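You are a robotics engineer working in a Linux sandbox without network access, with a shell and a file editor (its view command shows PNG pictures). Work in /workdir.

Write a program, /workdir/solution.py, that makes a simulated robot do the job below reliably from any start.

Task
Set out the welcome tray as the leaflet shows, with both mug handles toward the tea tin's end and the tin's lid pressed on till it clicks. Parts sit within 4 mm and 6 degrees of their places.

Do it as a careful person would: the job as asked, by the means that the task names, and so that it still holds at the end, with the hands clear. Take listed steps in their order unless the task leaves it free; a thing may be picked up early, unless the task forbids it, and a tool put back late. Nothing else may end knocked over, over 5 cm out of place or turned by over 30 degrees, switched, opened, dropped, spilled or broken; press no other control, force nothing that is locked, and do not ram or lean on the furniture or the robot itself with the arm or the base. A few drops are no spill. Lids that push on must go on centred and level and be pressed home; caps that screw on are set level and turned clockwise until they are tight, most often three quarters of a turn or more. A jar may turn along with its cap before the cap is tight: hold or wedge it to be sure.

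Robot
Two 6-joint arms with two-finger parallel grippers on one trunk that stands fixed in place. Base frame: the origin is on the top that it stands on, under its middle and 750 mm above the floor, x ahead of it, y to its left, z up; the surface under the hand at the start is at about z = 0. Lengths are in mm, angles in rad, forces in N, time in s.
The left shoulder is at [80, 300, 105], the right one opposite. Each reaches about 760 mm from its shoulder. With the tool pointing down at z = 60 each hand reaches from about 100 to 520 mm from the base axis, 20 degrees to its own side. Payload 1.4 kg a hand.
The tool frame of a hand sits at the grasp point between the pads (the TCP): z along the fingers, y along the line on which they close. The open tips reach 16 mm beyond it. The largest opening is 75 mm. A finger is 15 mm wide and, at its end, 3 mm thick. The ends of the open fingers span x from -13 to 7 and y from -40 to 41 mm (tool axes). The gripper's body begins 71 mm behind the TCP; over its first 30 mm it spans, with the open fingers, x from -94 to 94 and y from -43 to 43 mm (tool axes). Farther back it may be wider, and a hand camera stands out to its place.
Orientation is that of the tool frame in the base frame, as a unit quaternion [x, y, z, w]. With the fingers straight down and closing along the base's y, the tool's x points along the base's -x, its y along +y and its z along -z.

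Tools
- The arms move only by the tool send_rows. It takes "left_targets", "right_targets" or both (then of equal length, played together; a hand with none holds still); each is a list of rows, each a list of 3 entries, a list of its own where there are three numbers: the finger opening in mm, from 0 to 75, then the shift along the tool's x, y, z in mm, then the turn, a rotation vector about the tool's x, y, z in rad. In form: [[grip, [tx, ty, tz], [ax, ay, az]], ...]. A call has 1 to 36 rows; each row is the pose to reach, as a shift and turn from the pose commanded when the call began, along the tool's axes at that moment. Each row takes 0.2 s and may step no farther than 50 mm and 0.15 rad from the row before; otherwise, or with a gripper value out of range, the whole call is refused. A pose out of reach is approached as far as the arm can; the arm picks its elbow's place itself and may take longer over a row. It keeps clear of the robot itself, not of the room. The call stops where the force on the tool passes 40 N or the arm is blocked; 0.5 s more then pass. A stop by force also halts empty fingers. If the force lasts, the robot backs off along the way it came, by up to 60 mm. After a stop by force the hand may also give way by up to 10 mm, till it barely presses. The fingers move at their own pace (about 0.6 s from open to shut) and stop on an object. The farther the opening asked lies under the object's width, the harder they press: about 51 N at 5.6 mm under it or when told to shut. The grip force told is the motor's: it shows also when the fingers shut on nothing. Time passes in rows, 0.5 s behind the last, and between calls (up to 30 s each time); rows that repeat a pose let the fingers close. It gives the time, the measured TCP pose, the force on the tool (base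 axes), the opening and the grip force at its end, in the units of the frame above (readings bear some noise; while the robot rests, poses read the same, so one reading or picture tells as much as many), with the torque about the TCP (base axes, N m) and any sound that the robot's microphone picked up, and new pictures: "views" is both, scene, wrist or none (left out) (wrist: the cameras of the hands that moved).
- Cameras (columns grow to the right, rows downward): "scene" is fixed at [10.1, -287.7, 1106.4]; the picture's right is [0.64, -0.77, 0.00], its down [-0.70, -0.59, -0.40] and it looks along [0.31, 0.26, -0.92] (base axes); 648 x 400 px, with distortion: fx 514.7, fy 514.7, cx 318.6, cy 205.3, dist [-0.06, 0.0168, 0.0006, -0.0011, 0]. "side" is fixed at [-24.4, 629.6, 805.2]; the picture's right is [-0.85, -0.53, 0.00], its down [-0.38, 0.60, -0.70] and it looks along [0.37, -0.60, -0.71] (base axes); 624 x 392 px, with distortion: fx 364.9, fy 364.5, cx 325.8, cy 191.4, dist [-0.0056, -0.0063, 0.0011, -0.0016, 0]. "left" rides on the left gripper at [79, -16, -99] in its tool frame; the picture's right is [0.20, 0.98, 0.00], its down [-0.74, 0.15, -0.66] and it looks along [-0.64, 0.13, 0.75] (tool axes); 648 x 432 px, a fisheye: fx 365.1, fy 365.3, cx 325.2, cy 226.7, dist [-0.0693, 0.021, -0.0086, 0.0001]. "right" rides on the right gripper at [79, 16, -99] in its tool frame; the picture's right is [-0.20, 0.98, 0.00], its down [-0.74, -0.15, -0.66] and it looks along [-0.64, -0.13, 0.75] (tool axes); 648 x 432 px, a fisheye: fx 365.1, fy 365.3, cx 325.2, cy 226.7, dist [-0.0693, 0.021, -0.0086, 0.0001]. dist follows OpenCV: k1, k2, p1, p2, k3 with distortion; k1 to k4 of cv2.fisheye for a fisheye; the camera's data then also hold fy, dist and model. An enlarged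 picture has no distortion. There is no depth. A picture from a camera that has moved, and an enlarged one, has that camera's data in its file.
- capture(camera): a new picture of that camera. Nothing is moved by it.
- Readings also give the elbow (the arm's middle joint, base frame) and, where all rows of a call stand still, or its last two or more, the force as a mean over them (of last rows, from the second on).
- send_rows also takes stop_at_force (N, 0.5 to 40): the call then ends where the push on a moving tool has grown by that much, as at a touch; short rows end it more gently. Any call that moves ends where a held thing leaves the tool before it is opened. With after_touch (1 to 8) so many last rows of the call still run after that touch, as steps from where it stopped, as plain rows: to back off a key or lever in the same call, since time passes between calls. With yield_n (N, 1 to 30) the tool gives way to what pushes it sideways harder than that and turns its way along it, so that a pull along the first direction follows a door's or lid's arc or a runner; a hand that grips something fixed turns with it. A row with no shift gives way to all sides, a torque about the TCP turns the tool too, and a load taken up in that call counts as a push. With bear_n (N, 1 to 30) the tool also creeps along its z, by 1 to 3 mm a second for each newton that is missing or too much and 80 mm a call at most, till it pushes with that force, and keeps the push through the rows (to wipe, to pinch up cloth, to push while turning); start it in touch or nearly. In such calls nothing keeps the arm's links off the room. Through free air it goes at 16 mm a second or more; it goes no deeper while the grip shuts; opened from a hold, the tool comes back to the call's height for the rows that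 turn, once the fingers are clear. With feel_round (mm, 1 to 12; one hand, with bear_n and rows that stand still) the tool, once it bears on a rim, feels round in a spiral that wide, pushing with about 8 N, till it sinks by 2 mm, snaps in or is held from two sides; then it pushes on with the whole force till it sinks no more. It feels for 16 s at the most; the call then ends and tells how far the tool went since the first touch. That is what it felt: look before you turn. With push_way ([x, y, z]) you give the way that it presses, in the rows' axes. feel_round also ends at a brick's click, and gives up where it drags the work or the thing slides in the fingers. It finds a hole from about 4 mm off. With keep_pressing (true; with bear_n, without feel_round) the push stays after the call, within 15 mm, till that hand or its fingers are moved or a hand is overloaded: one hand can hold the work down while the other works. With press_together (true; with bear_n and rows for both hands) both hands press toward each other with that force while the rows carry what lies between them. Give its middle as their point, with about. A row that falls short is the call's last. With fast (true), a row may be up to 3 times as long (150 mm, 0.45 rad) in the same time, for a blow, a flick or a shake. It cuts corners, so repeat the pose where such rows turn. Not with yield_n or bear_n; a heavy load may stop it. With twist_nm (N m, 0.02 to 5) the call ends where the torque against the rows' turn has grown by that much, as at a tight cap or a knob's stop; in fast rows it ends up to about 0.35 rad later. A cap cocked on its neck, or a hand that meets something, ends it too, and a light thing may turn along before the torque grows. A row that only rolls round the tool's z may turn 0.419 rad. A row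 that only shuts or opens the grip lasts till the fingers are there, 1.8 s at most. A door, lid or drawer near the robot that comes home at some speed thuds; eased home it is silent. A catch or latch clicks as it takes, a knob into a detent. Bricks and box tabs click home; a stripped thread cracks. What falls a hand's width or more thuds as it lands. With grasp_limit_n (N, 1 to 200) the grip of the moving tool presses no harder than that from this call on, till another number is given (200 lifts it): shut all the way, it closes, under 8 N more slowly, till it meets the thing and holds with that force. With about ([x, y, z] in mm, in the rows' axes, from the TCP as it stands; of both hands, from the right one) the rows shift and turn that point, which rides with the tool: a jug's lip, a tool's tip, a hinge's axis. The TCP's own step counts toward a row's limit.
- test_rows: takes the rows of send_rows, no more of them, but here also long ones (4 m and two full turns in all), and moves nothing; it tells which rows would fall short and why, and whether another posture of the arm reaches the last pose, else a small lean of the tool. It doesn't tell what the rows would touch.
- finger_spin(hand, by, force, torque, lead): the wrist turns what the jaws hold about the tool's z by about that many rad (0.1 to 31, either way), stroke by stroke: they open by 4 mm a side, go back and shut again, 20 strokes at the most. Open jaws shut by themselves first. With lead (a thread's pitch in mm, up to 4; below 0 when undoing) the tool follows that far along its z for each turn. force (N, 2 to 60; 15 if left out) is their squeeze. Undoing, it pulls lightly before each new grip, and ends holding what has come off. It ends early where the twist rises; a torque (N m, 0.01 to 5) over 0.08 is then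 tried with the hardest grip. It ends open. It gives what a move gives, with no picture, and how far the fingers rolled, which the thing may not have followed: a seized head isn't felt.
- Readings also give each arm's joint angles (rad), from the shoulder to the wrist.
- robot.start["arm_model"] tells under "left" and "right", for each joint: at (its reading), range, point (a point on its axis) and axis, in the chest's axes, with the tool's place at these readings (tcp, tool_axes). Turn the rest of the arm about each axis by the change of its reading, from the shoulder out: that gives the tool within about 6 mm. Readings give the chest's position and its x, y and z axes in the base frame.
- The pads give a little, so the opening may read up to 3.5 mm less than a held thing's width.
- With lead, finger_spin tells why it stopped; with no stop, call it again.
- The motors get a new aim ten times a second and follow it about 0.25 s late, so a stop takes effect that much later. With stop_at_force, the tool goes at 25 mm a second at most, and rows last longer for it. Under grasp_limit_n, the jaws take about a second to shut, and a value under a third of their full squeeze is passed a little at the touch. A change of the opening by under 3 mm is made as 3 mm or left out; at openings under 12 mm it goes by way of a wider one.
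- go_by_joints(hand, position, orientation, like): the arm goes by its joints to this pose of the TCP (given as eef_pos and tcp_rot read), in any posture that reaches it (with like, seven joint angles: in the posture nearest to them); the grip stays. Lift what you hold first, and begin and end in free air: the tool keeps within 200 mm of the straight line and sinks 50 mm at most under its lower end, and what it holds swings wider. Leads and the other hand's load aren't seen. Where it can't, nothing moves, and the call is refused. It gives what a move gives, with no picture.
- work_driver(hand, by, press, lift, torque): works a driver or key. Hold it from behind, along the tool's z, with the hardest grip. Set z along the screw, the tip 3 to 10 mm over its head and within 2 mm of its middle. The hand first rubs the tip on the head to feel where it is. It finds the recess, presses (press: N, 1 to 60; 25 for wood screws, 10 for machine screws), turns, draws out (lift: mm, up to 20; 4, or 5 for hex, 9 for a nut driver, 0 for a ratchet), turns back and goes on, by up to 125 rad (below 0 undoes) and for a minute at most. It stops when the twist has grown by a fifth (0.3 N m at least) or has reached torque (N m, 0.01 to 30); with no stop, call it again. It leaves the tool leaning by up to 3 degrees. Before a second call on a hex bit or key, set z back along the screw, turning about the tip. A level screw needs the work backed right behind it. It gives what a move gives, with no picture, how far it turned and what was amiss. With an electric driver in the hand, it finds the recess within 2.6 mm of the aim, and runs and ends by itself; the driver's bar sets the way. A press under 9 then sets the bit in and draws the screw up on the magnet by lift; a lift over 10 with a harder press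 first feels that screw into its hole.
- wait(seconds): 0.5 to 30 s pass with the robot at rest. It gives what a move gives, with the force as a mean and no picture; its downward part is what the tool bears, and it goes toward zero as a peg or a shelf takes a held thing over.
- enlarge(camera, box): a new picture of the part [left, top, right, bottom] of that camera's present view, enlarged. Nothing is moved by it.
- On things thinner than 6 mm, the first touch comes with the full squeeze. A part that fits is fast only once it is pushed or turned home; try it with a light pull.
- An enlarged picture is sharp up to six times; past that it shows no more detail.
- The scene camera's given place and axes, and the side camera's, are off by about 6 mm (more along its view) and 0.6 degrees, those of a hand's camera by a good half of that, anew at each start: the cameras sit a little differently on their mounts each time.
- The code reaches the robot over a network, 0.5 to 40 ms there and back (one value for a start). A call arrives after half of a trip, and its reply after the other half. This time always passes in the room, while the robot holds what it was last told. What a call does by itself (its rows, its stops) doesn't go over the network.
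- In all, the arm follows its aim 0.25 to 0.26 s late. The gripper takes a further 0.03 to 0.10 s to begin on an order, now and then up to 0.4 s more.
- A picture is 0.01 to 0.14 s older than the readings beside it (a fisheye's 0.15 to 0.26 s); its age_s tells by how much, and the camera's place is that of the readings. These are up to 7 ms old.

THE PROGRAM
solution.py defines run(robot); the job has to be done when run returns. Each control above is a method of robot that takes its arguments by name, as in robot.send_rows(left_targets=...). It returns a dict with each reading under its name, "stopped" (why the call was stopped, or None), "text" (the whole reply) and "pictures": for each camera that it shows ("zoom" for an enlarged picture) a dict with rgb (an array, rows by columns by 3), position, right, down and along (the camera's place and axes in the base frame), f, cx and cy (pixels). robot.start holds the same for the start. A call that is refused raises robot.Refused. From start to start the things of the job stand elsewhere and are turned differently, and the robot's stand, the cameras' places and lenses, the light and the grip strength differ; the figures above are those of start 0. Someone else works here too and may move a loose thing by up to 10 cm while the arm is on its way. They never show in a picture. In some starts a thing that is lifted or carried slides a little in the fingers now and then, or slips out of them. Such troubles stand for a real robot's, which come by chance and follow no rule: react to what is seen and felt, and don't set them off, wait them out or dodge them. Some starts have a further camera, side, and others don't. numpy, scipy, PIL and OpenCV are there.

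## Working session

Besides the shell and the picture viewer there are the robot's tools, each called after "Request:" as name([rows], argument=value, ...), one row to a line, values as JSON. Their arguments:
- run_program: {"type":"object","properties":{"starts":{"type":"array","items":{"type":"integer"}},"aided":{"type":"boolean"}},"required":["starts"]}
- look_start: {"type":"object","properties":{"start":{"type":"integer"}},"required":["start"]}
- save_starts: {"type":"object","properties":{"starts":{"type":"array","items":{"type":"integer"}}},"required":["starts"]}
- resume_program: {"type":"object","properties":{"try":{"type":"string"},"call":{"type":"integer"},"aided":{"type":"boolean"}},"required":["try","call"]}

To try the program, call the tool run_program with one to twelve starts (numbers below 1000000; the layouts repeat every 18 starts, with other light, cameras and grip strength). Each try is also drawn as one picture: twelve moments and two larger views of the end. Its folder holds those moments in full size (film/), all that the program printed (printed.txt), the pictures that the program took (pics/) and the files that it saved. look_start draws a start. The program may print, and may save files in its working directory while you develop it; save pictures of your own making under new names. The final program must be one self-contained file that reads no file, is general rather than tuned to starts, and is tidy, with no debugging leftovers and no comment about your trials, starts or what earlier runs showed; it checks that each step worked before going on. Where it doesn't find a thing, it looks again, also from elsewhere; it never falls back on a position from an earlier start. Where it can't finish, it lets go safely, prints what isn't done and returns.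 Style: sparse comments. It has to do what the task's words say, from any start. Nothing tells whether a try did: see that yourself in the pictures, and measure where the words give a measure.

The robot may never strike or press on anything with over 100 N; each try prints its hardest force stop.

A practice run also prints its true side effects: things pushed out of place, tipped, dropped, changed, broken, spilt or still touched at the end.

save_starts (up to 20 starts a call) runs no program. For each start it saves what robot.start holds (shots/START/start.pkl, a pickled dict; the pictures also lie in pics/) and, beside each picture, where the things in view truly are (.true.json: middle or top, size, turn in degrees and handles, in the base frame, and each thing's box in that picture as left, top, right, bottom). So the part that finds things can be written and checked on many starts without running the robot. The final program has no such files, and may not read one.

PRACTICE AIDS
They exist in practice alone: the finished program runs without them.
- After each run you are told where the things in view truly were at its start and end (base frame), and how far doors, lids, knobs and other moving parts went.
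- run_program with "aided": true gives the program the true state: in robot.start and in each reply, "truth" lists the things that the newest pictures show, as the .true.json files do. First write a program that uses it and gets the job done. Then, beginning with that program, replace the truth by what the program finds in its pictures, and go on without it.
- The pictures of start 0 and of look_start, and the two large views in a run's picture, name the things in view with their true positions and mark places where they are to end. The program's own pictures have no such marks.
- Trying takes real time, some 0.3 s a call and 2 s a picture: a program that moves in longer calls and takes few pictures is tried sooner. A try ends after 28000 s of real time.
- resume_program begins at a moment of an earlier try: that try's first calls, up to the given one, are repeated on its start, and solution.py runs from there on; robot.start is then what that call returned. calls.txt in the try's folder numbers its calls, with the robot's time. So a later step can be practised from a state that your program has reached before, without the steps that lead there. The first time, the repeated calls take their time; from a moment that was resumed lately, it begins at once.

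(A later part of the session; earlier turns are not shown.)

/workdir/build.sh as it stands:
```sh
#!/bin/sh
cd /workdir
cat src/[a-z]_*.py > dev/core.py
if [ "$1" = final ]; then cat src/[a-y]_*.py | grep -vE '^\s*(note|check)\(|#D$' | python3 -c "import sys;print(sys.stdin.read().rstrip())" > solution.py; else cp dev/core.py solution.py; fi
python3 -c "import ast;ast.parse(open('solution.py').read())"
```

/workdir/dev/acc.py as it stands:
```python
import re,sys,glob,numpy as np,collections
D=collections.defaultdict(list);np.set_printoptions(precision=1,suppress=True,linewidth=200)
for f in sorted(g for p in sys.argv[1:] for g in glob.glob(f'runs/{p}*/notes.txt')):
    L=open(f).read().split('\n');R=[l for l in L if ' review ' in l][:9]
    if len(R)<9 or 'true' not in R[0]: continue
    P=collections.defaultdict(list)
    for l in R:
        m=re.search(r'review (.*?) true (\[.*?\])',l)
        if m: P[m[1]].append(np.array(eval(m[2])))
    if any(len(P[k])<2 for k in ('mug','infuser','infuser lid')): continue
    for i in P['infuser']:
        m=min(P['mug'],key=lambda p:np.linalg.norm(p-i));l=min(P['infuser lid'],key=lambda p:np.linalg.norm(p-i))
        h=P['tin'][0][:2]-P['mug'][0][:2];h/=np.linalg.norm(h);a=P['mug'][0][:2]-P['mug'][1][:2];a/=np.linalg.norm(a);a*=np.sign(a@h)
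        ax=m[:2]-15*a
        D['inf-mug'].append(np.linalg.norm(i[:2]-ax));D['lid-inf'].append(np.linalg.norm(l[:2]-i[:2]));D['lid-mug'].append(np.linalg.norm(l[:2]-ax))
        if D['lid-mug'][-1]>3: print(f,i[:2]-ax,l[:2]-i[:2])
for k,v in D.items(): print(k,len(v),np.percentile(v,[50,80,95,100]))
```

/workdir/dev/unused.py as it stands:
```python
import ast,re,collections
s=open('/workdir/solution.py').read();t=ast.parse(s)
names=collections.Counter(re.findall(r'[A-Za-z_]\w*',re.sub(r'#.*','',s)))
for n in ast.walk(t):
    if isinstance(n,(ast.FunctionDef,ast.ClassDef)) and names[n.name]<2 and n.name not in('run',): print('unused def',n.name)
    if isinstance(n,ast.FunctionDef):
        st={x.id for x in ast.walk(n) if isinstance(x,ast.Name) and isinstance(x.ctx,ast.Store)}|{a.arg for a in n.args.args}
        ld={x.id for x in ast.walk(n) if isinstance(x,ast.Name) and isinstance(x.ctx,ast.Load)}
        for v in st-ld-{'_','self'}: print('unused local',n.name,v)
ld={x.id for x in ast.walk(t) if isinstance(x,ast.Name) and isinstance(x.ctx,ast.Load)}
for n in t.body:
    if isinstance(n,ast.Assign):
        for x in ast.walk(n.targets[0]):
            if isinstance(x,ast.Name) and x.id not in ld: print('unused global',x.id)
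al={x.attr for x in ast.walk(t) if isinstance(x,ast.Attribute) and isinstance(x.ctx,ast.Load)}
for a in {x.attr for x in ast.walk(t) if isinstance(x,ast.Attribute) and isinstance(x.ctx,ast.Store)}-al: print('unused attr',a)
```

Request:
run_program(starts=[116,117,118,119,120,121,122,123], aided=true)

```text
start 116: the program ran to its end; ended at 826 s after 600 calls; force stops 0; side effects: none; picture: runs/025_start116/film.png
truly, at the start (base frame, mm): welcome tray middle [335.0, 24.0, 11.0], turned -90.0 degrees; infuser mug middle [259.0, 300.0, 51.0], turned -168.0 degrees; tea infuser middle [373.0, 298.0, 43.0], turned 87.0 degrees; infuser lid middle [331.0, -428.0, 24.0], turned -62.0 degrees; mineral water bottle middle [499.0, -147.0, 27.0], turned -179.0 degrees; infuser mug middle [267.0, 411.0, 51.0], turned 147.0 degrees; tea infuser middle [379.0, 398.0, 43.0], turned 87.0 degrees; infuser lid middle [457.0, 343.0, 24.0], turned 87.0 degrees; mineral water bottle middle [477.0, -374.0, 90.0], turned 24.0 degrees; tea tin middle [347.0, -320.0, 43.0], turned -174.0 degrees; tin lid middle [268.0, -317.0, 16.0], turned 86.0 degrees; mug board middle [354.0, 349.0, 4.0], turned -93.0 degrees; bottle board middle [357.0, -342.0, 4.0], turned -94.0 degrees; duster middle [619.0, -359.0, 19.0], its own corners [[696.0, -340.0, 2.0], [603.0, -383.0, 2.0], [544.0, -468.0, 2.0], [678.0, -307.0, 5.0]], 29% lying open; duster middle [637.0, 385.0, 19.0], its own corners [[595.0, 387.0, 2.0], [580.0, 319.0, 18.0], [577.0, 316.0, 20.0], [668.0, 484.0, 2.0]], 25% lying open; tray leaflet middle [613.0, -19.0, 133.0], turned -90.0 degrees
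truly, at the end (base frame, mm): welcome tray middle [335.0, 24.0, 11.0], turned -90.0 degrees; infuser mug middle [293.0, 10.0, 53.0], turned -89.0 degrees; tea infuser middle [294.0, 24.0, 75.0], turned 37.0 degrees; infuser lid middle [294.0, 145.0, 119.0], turned 30.0 degrees; mineral water bottle middle [387.0, -35.0, 92.0], turned 106.0 degrees; infuser mug middle [294.0, 131.0, 53.0], turned -88.0 degrees; tea infuser middle [294.0, 144.0, 75.0], turned 29.0 degrees; infuser lid middle [294.0, 24.0, 119.0], turned 26.0 degrees; mineral water bottle middle [388.0, 85.0, 92.0], turned 84.0 degrees; tea tin middle [294.0, -102.0, 45.0], turned -128.0 degrees; tin lid middle [294.0, -102.0, 78.0], turned 132.0 degrees; bottle board middle [357.0, -342.0, 4.0], turned -94.0 degrees; mug board middle [354.0, 349.0, 4.0], turned -93.0 degrees; duster middle [619.0, -359.0, 19.0], its own corners [[696.0, -340.0, 2.0], [603.0, -383.0, 2.0], [544.0, -468.0, 2.0], [678.0, -307.0, 5.0]], 29% lying open
stopped in row 6 (left hand): the held thing left the tool; the commanded pose is now the measured one
stopped in row 5 (left hand): the held thing left the tool; the commanded pose is now the measured one
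The tray is set out.
cpu 216 calls 600 MB 275

start 117: the program ran to its end; ended at 719 s after 556 calls; force stops 0; side effects: none; picture: runs/025_start117/film.png
truly, at the start (base frame, mm): welcome tray middle [337.0, 63.0, 11.0], turned -86.0 degrees; infuser mug middle [265.0, 325.0, 51.0], turned -165.0 degrees; tea infuser middle [380.0, 329.0, 43.0], turned 90.0 degrees; infuser lid middle [355.0, -325.0, 24.0], turned 90.0 degrees; mineral water bottle middle [465.0, -195.0, 90.0], turned 52.0 degrees; infuser mug middle [266.0, 436.0, 51.0], turned 150.0 degrees; tea infuser middle [379.0, 429.0, 43.0], turned 90.0 degrees; infuser lid middle [460.0, 379.0, 24.0], turned 90.0 degrees; mineral water bottle middle [473.0, -311.0, 90.0], turned 118.0 degrees; tea tin middle [327.0, -179.0, 43.0], turned 8.0 degrees; tin lid middle [265.0, -255.0, 16.0], turned 90.0 degrees; bottle board middle [355.0, -275.0, 4.0], turned -90.0 degrees; mug board middle [357.0, 379.0, 4.0], turned -90.0 degrees; duster middle [619.0, -309.0, 19.0], its own corners [[696.0, -290.0, 2.0], [603.0, -333.0, 2.0], [544.0, -418.0, 2.0], [678.0, -257.0, 5.0]], 29% lying open; hand brush middle [490.0, -680.0, 69.0], turned 160.0 degrees; duster middle [637.0, 435.0, 19.0], its own corners [[595.0, 437.0, 2.0], [580.0, 369.0, 18.0], [577.0, 366.0, 20.0], [668.0, 534.0, 2.0]], 25% lying open
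truly, at the end (base frame, mm): welcome tray middle [337.0, 63.0, 11.0], turned -86.0 degrees; infuser mug middle [296.0, 46.0, 53.0], turned -86.0 degrees; tea infuser middle [296.0, 62.0, 75.0], turned 50.0 degrees; infuser lid middle [288.0, 180.0, 119.0], turned 155.0 degrees; mineral water bottle middle [387.0, 125.0, 92.0], turned 86.0 degrees; infuser mug middle [288.0, 166.0, 53.0], turned -86.0 degrees; tea infuser middle [287.0, 180.0, 75.0], turned 50.0 degrees; infuser lid middle [295.0, 64.0, 119.0], turned 35.0 degrees; mineral water bottle middle [393.0, 5.0, 92.0], turned 167.0 degrees; tea tin middle [304.0, -66.0, 45.0], turned 27.0 degrees; tin lid middle [304.0, -66.0, 78.0], turned 139.0 degrees; bottle board middle [355.0, -275.0, 4.0], turned -90.0 degrees; mug board middle [357.0, 379.0, 4.0], turned -90.0 degrees; hand brush middle [490.0, -680.0, 69.0], turned 160.0 degrees; duster middle [619.0, -309.0, 19.0], its own corners [[696.0, -290.0, 2.0], [603.0, -333.0, 2.0], [544.0, -418.0, 2.0], [678.0, -257.0, 5.0]], 29% lying open
The tray is set out.
cpu 177 calls 556 MB 306

start 118: the program ran to its end; ended at 762 s after 552 calls; force stops 0; side effects: none; picture: runs/025_start118/film.png
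truly, at the start (base frame, mm): welcome tray middle [322.0, 45.0, 11.0], turned -94.0 degrees; infuser mug middle [211.0, 357.0, 51.0], turned -164.0 degrees; tea infuser middle [325.0, 363.0, 43.0], turned 91.0 degrees; infuser lid middle [335.0, -367.0, 24.0], turned -101.0 degrees; mineral water bottle middle [386.0, -199.0, 90.0], turned -1.0 degrees; infuser mug middle [211.0, 469.0, 51.0], turned 151.0 degrees; tea infuser middle [324.0, 463.0, 43.0], turned 91.0 degrees; infuser lid middle [406.0, 414.0, 24.0], turned 91.0 degrees; mineral water bottle middle [420.0, -313.0, 90.0], turned -137.0 degrees; tea tin middle [313.0, -188.0, 43.0], turned -90.0 degrees; tin lid middle [220.0, -215.0, 16.0], turned 136.0 degrees; bottle board middle [305.0, -275.0, 4.0], turned -90.0 degrees; mug board middle [303.0, 412.0, 4.0], turned -89.0 degrees; duster middle [587.0, 435.0, 19.0], its own corners [[545.0, 437.0, 2.0], [530.0, 369.0, 18.0], [527.0, 366.0, 20.0], [618.0, 534.0, 2.0]], 25% lying open; duster middle [569.0, -309.0, 19.0], its own corners [[646.0, -290.0, 2.0], [553.0, -333.0, 2.0], [494.0, -418.0, 2.0], [628.0, -257.0, 5.0]], 29% lying open; tray leaflet middle [561.0, 42.0, 133.0], turned -88.0 degrees
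truly, at the end (base frame, mm): welcome tray middle [322.0, 45.0, 11.0], turned -94.0 degrees; infuser mug middle [280.0, 34.0, 53.0], turned -94.0 degrees; tea infuser middle [280.0, 50.0, 75.0], turned 27.0 degrees; infuser lid middle [290.0, 169.0, 119.0], turned -14.0 degrees; mineral water bottle middle [378.0, 101.0, 92.0], turned 39.0 degrees; infuser mug middle [288.0, 154.0, 53.0], turned -94.0 degrees; tea infuser middle [289.0, 169.0, 75.0], turned 27.0 degrees; infuser lid middle [280.0, 50.0, 119.0], turned 26.0 degrees; mineral water bottle middle [370.0, -20.0, 92.0], turned -96.0 degrees; tea tin middle [271.0, -75.0, 45.0], turned -63.0 degrees; tin lid middle [271.0, -75.0, 78.0], turned -167.0 degrees; mug board middle [303.0, 412.0, 4.0], turned -89.0 degrees; bottle board middle [305.0, -275.0, 4.0], turned -90.0 degrees; duster middle [569.0, -309.0, 19.0], its own corners [[646.0, -290.0, 2.0], [553.0, -333.0, 2.0], [494.0, -418.0, 2.0], [628.0, -257.0, 5.0]], 29% lying open; hand brush middle [440.0, -680.0, 69.0], turned 160.0 degrees; duster middle [587.0, 435.0, 19.0], its own corners [[545.0, 437.0, 2.0], [530.0, 369.0, 18.0], [527.0, 366.0, 20.0], [618.0, 534.0, 2.0]], 25% lying open
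The tray is set out.
cpu 171 calls 552 MB 276

start 119: the program ran to its end; ended at 734 s after 546 calls; force stops 0; side effects: none; picture: runs/025_start119/film.png
truly, at the start (base frame, mm): welcome tray middle [270.0, -95.0, 11.0], turned -90.0 degrees; infuser mug middle [208.0, 187.0, 51.0], turned -168.0 degrees; tea infuser middle [322.0, 184.0, 43.0], turned 87.0 degrees; infuser lid middle [224.0, -328.0, 24.0], turned 154.0 degrees; mineral water bottle middle [416.0, -476.0, 90.0], turned 173.0 degrees; infuser mug middle [216.0, 298.0, 51.0], turned 147.0 degrees; tea infuser middle [328.0, 284.0, 43.0], turned 87.0 degrees; infuser lid middle [406.0, 229.0, 24.0], turned 87.0 degrees; mineral water bottle middle [316.0, -482.0, 90.0], turned -137.0 degrees; tea tin middle [323.0, -359.0, 43.0], turned 95.0 degrees; tin lid middle [218.0, -487.0, 16.0], turned -74.0 degrees; mug board middle [303.0, 235.0, 4.0], turned -93.0 degrees; bottle board middle [305.0, -425.0, 4.0], turned -90.0 degrees; duster middle [587.0, 285.0, 19.0], its own corners [[545.0, 287.0, 2.0], [530.0, 219.0, 18.0], [527.0, 216.0, 20.0], [618.0, 384.0, 2.0]], 25% lying open; tray leaflet middle [554.0, -147.0, 133.0], turned -90.0 degrees; duster middle [569.0, -459.0, 19.0], its own corners [[646.0, -440.0, 2.0], [553.0, -483.0, 2.0], [494.0, -568.0, 2.0], [628.0, -407.0, 5.0]], 29% lying open
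truly, at the end (base frame, mm): welcome tray middle [270.0, -95.0, 11.0], turned -90.0 degrees; infuser mug middle [228.0, -109.0, 53.0], turned -90.0 degrees; tea infuser middle [228.0, -95.0, 75.0], turned 42.0 degrees; infuser lid middle [229.0, -96.0, 119.0], turned -118.0 degrees; mineral water bottle middle [323.0, -156.0, 92.0], turned -127.0 degrees; infuser mug middle [228.0, 11.0, 53.0], turned -90.0 degrees; tea infuser middle [228.0, 25.0, 75.0], turned 27.0 degrees; infuser lid middle [228.0, 27.0, 119.0], turned 41.0 degrees; mineral water bottle middle [322.0, -36.0, 92.0], turned -48.0 degrees; tea tin middle [228.0, -222.0, 45.0], turned 111.0 degrees; tin lid middle [228.0, -222.0, 78.0], turned 16.0 degrees; mug board middle [303.0, 235.0, 4.0], turned -93.0 degrees; bottle board middle [305.0, -425.0, 4.0], turned -90.0 degrees; tray leaflet middle [554.0, -147.0, 133.0], turned -90.0 degrees; duster middle [587.0, 285.0, 19.0], its own corners [[545.0, 287.0, 2.0], [530.0, 219.0, 18.0], [527.0, 216.0, 20.0], [618.0, 384.0, 2.0]], 25% lying open; duster middle [569.0, -459.0, 19.0], its own corners [[646.0, -440.0, 2.0], [553.0, -483.0, 2.0], [494.0, -568.0, 2.0], [628.0, -407.0, 5.0]], 29% lying open
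The tray is set out.
cpu 186 calls 546 MB 272

start 120: the program ran to its end; ended at 746 s after 544 calls; force stops 0; side effects: none; picture: runs/025_start120/film.png
truly, at the start (base frame, mm): welcome tray middle [318.0, -8.0, 11.0], turned -84.0 degrees; infuser mug middle [265.0, 278.0, 51.0], turned -161.0 degrees; tea infuser middle [379.0, 289.0, 43.0], turned 94.0 degrees; infuser lid middle [277.0, -433.0, 22.0], turned 96.0 degrees; mineral water bottle middle [447.0, -300.0, 90.0], turned -97.0 degrees; infuser mug middle [259.0, 389.0, 51.0], turned 154.0 degrees; tea infuser middle [372.0, 389.0, 43.0], turned 94.0 degrees; infuser lid middle [456.0, 344.0, 24.0], turned 94.0 degrees; mineral water bottle middle [418.0, -402.0, 90.0], turned -43.0 degrees; tea tin middle [350.0, -288.0, 43.0], turned -97.0 degrees; tin lid middle [281.0, -244.0, 16.0], turned 100.0 degrees; mug board middle [353.0, 338.0, 4.0], turned -86.0 degrees; bottle board middle [344.0, -333.0, 4.0], turned -97.0 degrees; duster middle [637.0, 385.0, 19.0], its own corners [[595.0, 387.0, 2.0], [580.0, 319.0, 18.0], [577.0, 316.0, 20.0], [668.0, 484.0, 2.0]], 25% lying open; hand brush middle [490.0, -730.0, 69.0], turned 160.0 degrees; tray leaflet middle [617.0, -12.0, 133.0], turned -88.0 degrees
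truly, at the end (base frame, mm): welcome tray middle [318.0, -8.0, 11.0], turned -84.0 degrees; infuser mug middle [278.0, -27.0, 53.0], turned -83.0 degrees; tea infuser middle [278.0, -12.0, 75.0], turned 39.0 degrees; infuser lid middle [266.0, 109.0, 119.0], turned -140.0 degrees; mineral water bottle middle [365.0, 58.0, 92.0], turned -46.0 degrees; infuser mug middle [265.0, 94.0, 53.0], turned -84.0 degrees; tea infuser middle [265.0, 108.0, 75.0], turned 39.0 degrees; infuser lid middle [278.0, -12.0, 119.0], turned 41.0 degrees; mineral water bottle middle [377.0, -62.0, 92.0], turned 7.0 degrees; tea tin middle [290.0, -138.0, 45.0], turned -61.0 degrees; tin lid middle [290.0, -138.0, 78.0], turned 121.0 degrees; bottle board middle [344.0, -333.0, 4.0], turned -97.0 degrees; mug board middle [353.0, 338.0, 4.0], turned -86.0 degrees; duster middle [619.0, -359.0, 19.0], its own corners [[696.0, -340.0, 2.0], [603.0, -383.0, 2.0], [544.0, -468.0, 2.0], [678.0, -307.0, 5.0]], 29% lying open
The tray is set out.
cpu 193 calls 544 MB 277

start 121: the program ran to its end; ended at 1044 s after 709 calls; force stops 0; side effects: none; picture: runs/025_start121/film.png
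truly, at the start (base frame, mm): welcome tray middle [281.0, 104.0, 11.0], turned 74.0 degrees; infuser mug middle [207.0, 379.0, 51.0], turned -167.0 degrees; tea infuser middle [321.0, 379.0, 43.0], turned 88.0 degrees; infuser lid middle [257.0, -319.0, 24.0], turned -57.0 degrees; mineral water bottle middle [402.0, -168.0, 90.0], turned -45.0 degrees; infuser mug middle [212.0, 490.0, 51.0], turned 148.0 degrees; tea infuser middle [324.0, 479.0, 43.0], turned 88.0 degrees; infuser lid middle [404.0, 427.0, 24.0], turned 88.0 degrees; mineral water bottle middle [416.0, -285.0, 90.0], turned -67.0 degrees; tea tin middle [305.0, -180.0, 43.0], turned -90.0 degrees; tin lid middle [215.0, -205.0, 16.0], turned 90.0 degrees; bottle board middle [305.0, -225.0, 4.0], turned -90.0 degrees; mug board middle [301.0, 430.0, 4.0], turned -92.0 degrees; tray leaflet middle [572.0, 127.0, 133.0], turned -88.0 degrees; lock parts board middle [335.0, 425.0, -109.0], turned -90.0 degrees; duster middle [569.0, -259.0, 19.0], its own corners [[646.0, -240.0, 2.0], [553.0, -283.0, 2.0], [494.0, -368.0, 2.0], [628.0, -207.0, 5.0]], 29% lying open
truly, at the end (base frame, mm): welcome tray middle [281.0, 104.0, 11.0], turned 74.0 degrees; infuser mug middle [293.0, -9.0, 53.0], turned 74.0 degrees; tea infuser middle [291.0, -24.0, 75.0], turned 43.0 degrees; infuser lid middle [290.0, -25.0, 119.0], turned 3.0 degrees; mineral water bottle middle [247.0, 176.0, 92.0], turned 14.0 degrees; infuser mug middle [325.0, 105.0, 53.0], turned 74.0 degrees; tea infuser middle [319.0, 91.0, 75.0], turned 27.0 degrees; infuser lid middle [320.0, 90.0, 119.0], turned 28.0 degrees; mineral water bottle middle [213.0, 61.0, 92.0], turned -169.0 degrees; tea tin middle [357.0, 212.0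, 45.0], turned -76.0 degrees; tin lid middle [357.0, 212.0, 78.0], turned 163.0 degrees; mug board middle [301.0, 430.0, 4.0], turned -92.0 degrees; bottle board middle [305.0, -225.0, 4.0], turned -90.0 degrees; hand brush middle [440.0, -630.0, 69.0], turned 160.0 degrees; lock parts board middle [335.0, 425.0, -109.0], turned -90.0 degrees; duster middle [569.0, -259.0, 19.0], its own corners [[646.0, -240.0, 2.0], [553.0, -283.0, 2.0], [494.0, -368.0, 2.0], [628.0, -207.0, 5.0]], 29% lying open
stopped in row 6 (right hand): the held thing left the tool; the commanded pose is now the measured one
stopped in row 26 (right hand): the held thing left the tool; the commanded pose is now the measured one
stopped in row 7 (left hand): the held thing left the tool; the commanded pose is now the measured one
The tray is set out.
cpu 264 calls 709 MB 276

start 122: the program ran to its end; ended at 707 s after 531 calls; force stops 0; side effects: none; picture: runs/025_start122/film.png
truly, at the start (base frame, mm): welcome tray middle [342.0, -59.0, 11.0], turned -84.0 degrees; infuser mug middle [258.0, 241.0, 51.0], turned -168.0 degrees; tea infuser middle [373.0, 239.0, 43.0], turned 87.0 degrees; infuser lid middle [382.0, -445.0, 24.0], turned 173.0 degrees; mineral water bottle middle [450.0, -326.0, 90.0], turned 77.0 degrees; infuser mug middle [265.0, 352.0, 51.0], turned 147.0 degrees; tea infuser middle [378.0, 339.0, 43.0], turned 87.0 degrees; infuser lid middle [456.0, 285.0, 24.0], turned 87.0 degrees; mineral water bottle middle [483.0, -464.0, 90.0], turned 44.0 degrees; tea tin middle [370.0, -283.0, 41.0], turned -171.0 degrees; tin lid middle [276.0, -395.0, 16.0], turned 144.0 degrees; mug board middle [353.0, 290.0, 4.0], turned -93.0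 degrees; bottle board middle [363.0, -396.0, 4.0], turned -94.0 degrees; duster middle [637.0, 335.0, 19.0], its own corners [[595.0, 337.0, 2.0], [580.0, 269.0, 18.0], [577.0, 266.0, 20.0], [668.0, 434.0, 2.0]], 25% lying open; hand brush middle [490.0, -780.0, 69.0], turned 160.0 degrees; tray leaflet middle [631.0, -31.0, 133.0], turned -90.0 degrees
truly, at the end (base frame, mm): welcome tray middle [342.0, -59.0, 11.0], turned -84.0 degrees; infuser mug middle [302.0, -78.0, 53.0], turned -83.0 degrees; tea infuser middle [302.0, -63.0, 75.0], turned 48.0 degrees; infuser lid middle [288.0, 58.0, 119.0], turned -91.0 degrees; mineral water bottle middle [387.0, 7.0, 92.0], turned 128.0 degrees; infuser mug middle [289.0, 41.0, 53.0], turned -84.0 degrees; tea infuser middle [287.0, 57.0, 75.0], turned 33.0 degrees; infuser lid middle [302.0, -64.0, 119.0], turned 33.0 degrees; mineral water bottle middle [401.0, -114.0, 92.0], turned 95.0 degrees; tea tin middle [314.0, -188.0, 45.0], turned -164.0 degrees; tin lid middle [314.0, -188.0, 78.0], turned -164.0 degrees; mug board middle [353.0, 290.0, 4.0], turned -93.0 degrees; bottle board middle [363.0, -396.0, 4.0], turned -94.0 degrees
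The tray is set out.
cpu 170 calls 531 MB 277

start 123: the program ran to its end; ended at 746 s after 554 calls; force stops 0; side effects: none; picture: runs/025_start123/film.png
truly, at the start (base frame, mm): welcome tray middle [320.0, 5.0, 11.0], turned -90.0 degrees; infuser mug middle [263.0, 281.0, 51.0], turned -165.0 degrees; tea infuser middle [377.0, 285.0, 43.0], turned 90.0 degrees; infuser lid middle [350.0, -314.0, 24.0], turned -17.0 degrees; mineral water bottle middle [453.0, -279.0, 90.0], turned -90.0 degrees; infuser mug middle [264.0, 392.0, 51.0], turned 150.0 degrees; tea infuser middle [377.0, 385.0, 43.0], turned 90.0 degrees; infuser lid middle [458.0, 335.0, 24.0], turned 90.0 degrees; mineral water bottle middle [461.0, -501.0, 40.0], turned 180.0 degrees; tea tin middle [317.0, -234.0, 43.0], turned 93.0 degrees; tin lid middle [378.0, -414.0, 16.0], turned 7.0 degrees; mug board middle [355.0, 335.0, 4.0], turned -90.0 degrees; bottle board middle [355.0, -324.0, 4.0], turned -90.0 degrees; duster middle [619.0, -359.0, 19.0], its own corners [[696.0, -340.0, 2.0], [603.0, -383.0, 2.0], [544.0, -468.0, 2.0], [678.0, -307.0, 5.0]], 29% lying open; duster middle [637.0, 385.0, 19.0], its own corners [[595.0, 387.0, 2.0], [580.0, 319.0, 18.0], [577.0, 316.0, 20.0], [668.0, 484.0, 2.0]], 25% lying open; tray leaflet middle [615.0, 5.0, 133.0], turned -90.0 degrees
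truly, at the end (base frame, mm): welcome tray middle [320.0, 5.0, 11.0], turned -90.0 degrees; infuser mug middle [279.0, -9.0, 53.0], turned -90.0 degrees; tea infuser middle [280.0, 4.0, 75.0], turned 45.0 degrees; infuser lid middle [280.0, 5.0, 119.0], turned 44.0 degrees; mineral water bottle middle [372.0, 65.0, 92.0], turned -45.0 degrees; infuser mug middle [278.0, 112.0, 53.0], turned -90.0 degrees; tea infuser middle [281.0, 126.0, 75.0], turned 45.0 degrees; infuser lid middle [279.0, 126.0, 119.0], turned 59.0 degrees; mineral water bottle middle [371.0, -56.0, 92.0], turned -82.0 degrees; tea tin middle [279.0, -120.0, 45.0], turned 123.0 degrees; tin lid middle [279.0, -120.0, 78.0], turned 82.0 degrees; bottle board middle [355.0, -324.0, 4.0], turned -90.0 degrees; mug board middle [355.0, 335.0, 4.0], turned -90.0 degrees; duster middle [619.0, -359.0, 19.0], its own corners [[696.0, -340.0, 2.0], [603.0, -383.0, 2.0], [544.0, -468.0, 2.0], [678.0, -307.0, 5.0]], 29% lying open
The tray is set out.
cpu 169 calls 554 MB 273
```

```bash
cd /workdir && ls && cp -r src src_025 && ./build.sh final && grep -n "note\|check(\|_tb\|#D" solution.py; awk 'length>120' solution.py; python3 dev/unused.py; python3 -c "import solution" && wc solution.py
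```

```text
build.sh
dev
final_023.py
mont.py
nn.sh
pics
runs
shots
solution.py
src
src_013
src_016
src_018
src_020
src_021
src_022
start0
v
 1983 12451 99630 solution.py
```

```bash
cd /workdir && ls runs | tail -20; grep TROUBLE runs/025*/notes.txt | head -40; python3 dev/acc.py 025
```

```text
022_start74
022_start91
023_start108
023_start109
023_start110
023_start111
023_start112
023_start113
023_start114
023_start115
024_start110
024_start112
025_start116
025_start117
025_start118
025_start119
025_start120
025_start121
025_start122
025_start123
runs/025_start116/notes.txt:337 TROUBLE stopped in row 6 (left hand): the held thing left the tool; the commanded pose is now the measured one 
runs/025_start116/notes.txt:420 TROUBLE stopped in row 5 (left hand): the held thing left the tool; the commanded pose is now the measured one 
runs/025_start121/notes.txt:105 TROUBLE stopped in row 6 (right hand): the held thing left the tool; the commanded pose is now the measured one 
runs/025_start121/notes.txt:138 TROUBLE stopped in row 26 (right hand): the held thing left the tool; the commanded pose is now the measured one 
runs/025_start121/notes.txt:338 TROUBLE stopped in row 7 (left hand): the held thing left the tool; the commanded pose is now the measured one 
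runs/025_start117/notes.txt [1. 1.] [-1.  2.]
inf-mug 16 [1.5 2.  2.5 3.3]
lid-inf 16 [1.2 1.4 2.1 2.2]
lid-mug 16 [1.5 2.2 2.7 3. ]
```

```bash
cd /workdir && grep -n '#' solution.py; grep -n 'open(\|pickle\|truth\|import \|print(' solution.py
```

```text
26:# ---------------------------------------------------------------- poses
87:# ---------------------------------------------------------------- kinematics
130:# ---------------------------------------------------------------- shapes
350:# A finger in the tool's axes, with y counted outward from its gripping face.
367:# ---------------------------------------------------------------- estimation
442:# ---------------------------------------------------------------- pictures
445:           'teal': (182, 20, .36, 1), 'grey': (0, 999, -1, .27)}     # hue, its spread, least and most saturation
750:# ---------------------------------------------------------------- the arms
752:STIFFNESS = np.array([80, 80, 80, 10, 10, 10.0])                   # N m per rad
753:FRICTION = np.array([4, 4, 4, 2.5, 3, 3.5]) / 1000                  # rad by which a joint stops short
754:GIVE = np.array([0, 0.1, 0.05, 0.3, 1.1, 0]) * DEG                  # sag per N m that the readings don't show
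755:BACKLASH = 0.002                                                    # rad, in the first joint
883:# ---------------------------------------------------------------- moving and looking
892:LOW_FLOOR, HIGH_FLOOR = 25, 185          # how low an arm may travel after the survey, and before
894:ROAM = 100                               # how far someone may have moved a thing
936:    # -- moving
1108:    # -- looking
1286:# ---------------------------------------------------------------- grips and plans
1317:WEIGHTS = {'bottle': 3.0, 'tin': 0.8, 'tin lid': 0.1, 'mug': 2.0, 'infuser': 0.5, 'infuser lid': 0.2}     # N
1455:# ---------------------------------------------------------------- finding, picking and placing
1459:SIGHT = {'left': [(0, -60), (520, 520)], 'right': [(0, -600), (520, 60)]}     # what each hand looks over
1460:FAINT = 0.25          # the share of its edges that a part shows even against a host of its own colour
1487:    # -- keeping track
1567:    # -- picking
1619:    # -- placing
1765:    # -- setbacks
1812:# ---------------------------------------------------------------- the job
1814:# Where to look first: ahead of the trunk, before each arm, and beyond.
6:import collections
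7:import itertools
9:import cv2
10:import numpy as np
11:from scipy.linalg import block_diag
12:from scipy.spatial import ConvexHull, cKDTree
13:from scipy.spatial.transform import Rotation
1186:                print(trouble)
1773:            print(trouble)
1778:                print(trouble)
1977:        print('Not in place: ' + ', '.join(undone) if undone else 'The tray is set out.')
```

```bash
cd /workdir && grep -n '"""' solution.py | cut -c1-170
```

```text
1:"""Sets out the welcome tray: bottles, tea tin and its lid, mugs, infusers and their lids.
5:"""
23:    """A step did not work out; it may be tried again."""
53:    """The pose of a shift d[:3] and a rotation vector d[3:]."""
97:    """The frames of the six joints and of the tool; side is 1 for the left arm, -1 for the right."""
106:    """Inverse kinematics; an unreachable pose gives a stretched elbow, which is beyond the limits."""
124:    """The joint torques (N m) of a force (N) that acts at a point of the hand."""
166:    """What a thing looks like and the room it takes.
172:    """
204:        """The edges seen from eye, in rows of point, tangent and weight."""
237:        """Poses turned to face the eye, and for each a few of the edges that show from there."""
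258:        """Signed distance from points in the thing's own frame."""
370:    """An iterated Kalman filter. Functions of the state take a batch of states."""
392:        """Takes in that f(state) is zero but for noise of this covariance."""
407:    """Anything with an estimated pose. It rides on its parent: a hand, or the thing it sits in."""
428:        """Allows for shifts along and turns round the axes of the pose about."""
493:    """A picture, with the camera that took it and the postures of the arms at that time."""
510:        """The direction of the edges as cosine and sine of its double angle, blurred by so many pixels."""
536:        """Which pixels are in the picture and not covered by the robot."""
550:    """The visible edges of one thing in one view. Its errors are a screw in the thing's own frame."""
584:        """For each edge point the offset to the nearest like edge in the picture, and how good that is."""
601:        """What the shape's own inexactness leaves open, most along the line of sight."""
609:    """Fits a thing to its edges in some views, within what the filter thinks possible."""
628:        """A random search from coarse to fine where the thing may be more than a pixel or two off."""
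677:    """How well each pose fits the colours, or with a blur (mm) the edges, over all views that show it."""
706:    """Likely poses of a shape whose middle is within area (x and y from, x and y to), the best first."""
740:    """The first poses that differ from each other by more than a gap."""
762:    """An arm whose true pose follows from its readings, joint offsets, sag, stand and a drifting slack."""
805:        """The joint readings at which the tool truly is at T."""
812:        """Centres and radii of balls that cover the arm up to the palm."""
820:        """Balls and points that cover the whole arm and its fingers."""
843:        """Pictures taken so far keep their place, and the slack is partly new."""
853:        """How far the motors' aim must lead the joints for the fingertips to exert a force."""
858:        """After a move that was cut short, the motors' aim follows from the readings and the load."""
863:        """A joint that has gone too far gets friction's share the other way; one that is short gets more lead."""
870:        """Rows that take the readings along path, against friction, while the fingertips exert these forces."""
898:    """Joint readings from a to b, in steps of at most so many mm and rad at the tool."""
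907:    """How far an arm's bulk is from the trunk, and its hand from its own upper arm."""
913:    """The robot and what it knows of the table."""
945:        """Moves through the joint readings in path, while the force that the tool exerts goes over to force."""
971:        """A straight move of the tool to a pose."""
981:        """Takes out what friction and load leave between the readings and a pose in free air."""
1009:        """For each posture the distances to the floor, the robot's body, the other arm and every thing."""
1028:        """For each posture the height over all places to which a part not seen just now may have been moved."""
1038:        """Joint readings that lead to goal with room all round: two random trees grow till they meet."""
1122:        """An enlarged picture of an area from the scene camera."""
1132:        """Updates a thing's pose. True if it was seen, False if it is not there, None if it is out of sight."""
1140:        """Joint readings from which the hand's camera sees the target points, if possible from a new side."""
1190:        """Fits things of one kind at likely poses and takes the best fits. At hints they may be inside others."""
1233:        """Looks for things of one kind within an area."""
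1248:        """The pose turned about its axis to where the handle shows."""
1261:        """The height of the table, board or tray under points."""
1270:        """A part that seems to stand level on the table, a board or the tray, or to touch it, does so exactly."""
1289:    """A way to hold a round part: the tool's pose in the part's frame, before any turn about its axis."""
1323:    """Where a part is to stand: a pose in the frame of its host, how deep it goes in and how much play it has."""
1332:        """How far a thing is off sideways, upward, in lean and about its axis."""
1342:    """How far a shape has moved between two poses; a turn that doesn't show doesn't count."""
1357:        """What speaks against holding the thing at this pose with each of these tool poses."""
1378:        """The costs of all grips and spins."""
1390:        """The cheapest way to carry a thing between two tables of costs: cost, arm, grip and the first tool pose."""
1401:        """Poses on the table or a board with room round them, the nearest first."""
1424:        """Places to put a thing by: upright or, if it has fallen, also lying another way."""
1434:        """Arm, grip, tool pose and the place of the next carry; where no one grip does it, a place on the way."""
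1480:        """Travels to a pose, after parking the other arm if that is in the way."""
1490:        """Tracks a thing that may have moved, allowing for ever more until it fits.
1493:        """
1518:        """Follows the held thing; where it has slipped far, tries all ways in which it can lie between the pads."""
1536:        """Checks that the loose parts round a spot are where they were."""
1546:        """Looks for a thing that is not where it was, from ever more sides, farther round and in more poses."""
1570:        """Brings an open hand before the thing; returns the arm, the tool's pose on the thing and the next stop."""
1592:        """Takes up the thing before the hand, with the tool at the pose hold on it."""
1622:        """Sends the other arm to where it sees the place from the side."""
1632:        """Follows the tray and the things on it that make a place; true if the place was seen."""
1641:        """Follows the held thing and its place; true if both were seen."""
1645:        """The best turn about its axis for the held thing at a place, or None if the hand doesn't fit there."""
1652:        """A function that gives the tool's pose for the held thing to be so high over its place."""
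1659:        """Brings the held thing over its place and down into it, under the cameras of the arms in eyes."""
1712:        """Sets the held thing down at its place or, failing that twice, at a free spot; returns where."""
1728:        """The arm that presses down on a point with the least strain, and its tool's pose about that point."""
1744:        """Presses the middle of a lid with the shut fingers, ever harder until it clicks."""
1768:        """Runs a step; after a setback it frees the hands and returns False."""
1782:        """Notes what has been lost and takes the hand out of whatever it was in."""
1793:        """Goes down till the held thing bears on something or the hand has no more room."""
1804:        """Puts the held thing down where it is."""
1828:        """Straight up, leaning back as far as the height takes."""
1840:        """Pictures of the tray or a board from several sides; these big things calibrate the arm."""
1885:        """The leaflet's steps: which kind of part goes to which places."""
1892:            """Where a part has play in its host, it makes up for some of the host's own miss."""
1905:        """Of the loose parts of a kind, the nearest upright one."""
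1942:        """Looks over the finished tray from both sides; returns the parts that are not as they should be."""
1971:        """Frees and parks the hands and tells what is not done."""
```

```bash
cd /workdir && rm -f runs/02[0-4]*/log.pkl; cp solution.py final_026.py; md5sum solution.py; df -h . | tail -1
```

```text
206672284e0286cc1d2462a4de56924b  solution.py
/dev/vda        252G  9.5G   72G  12% /
```

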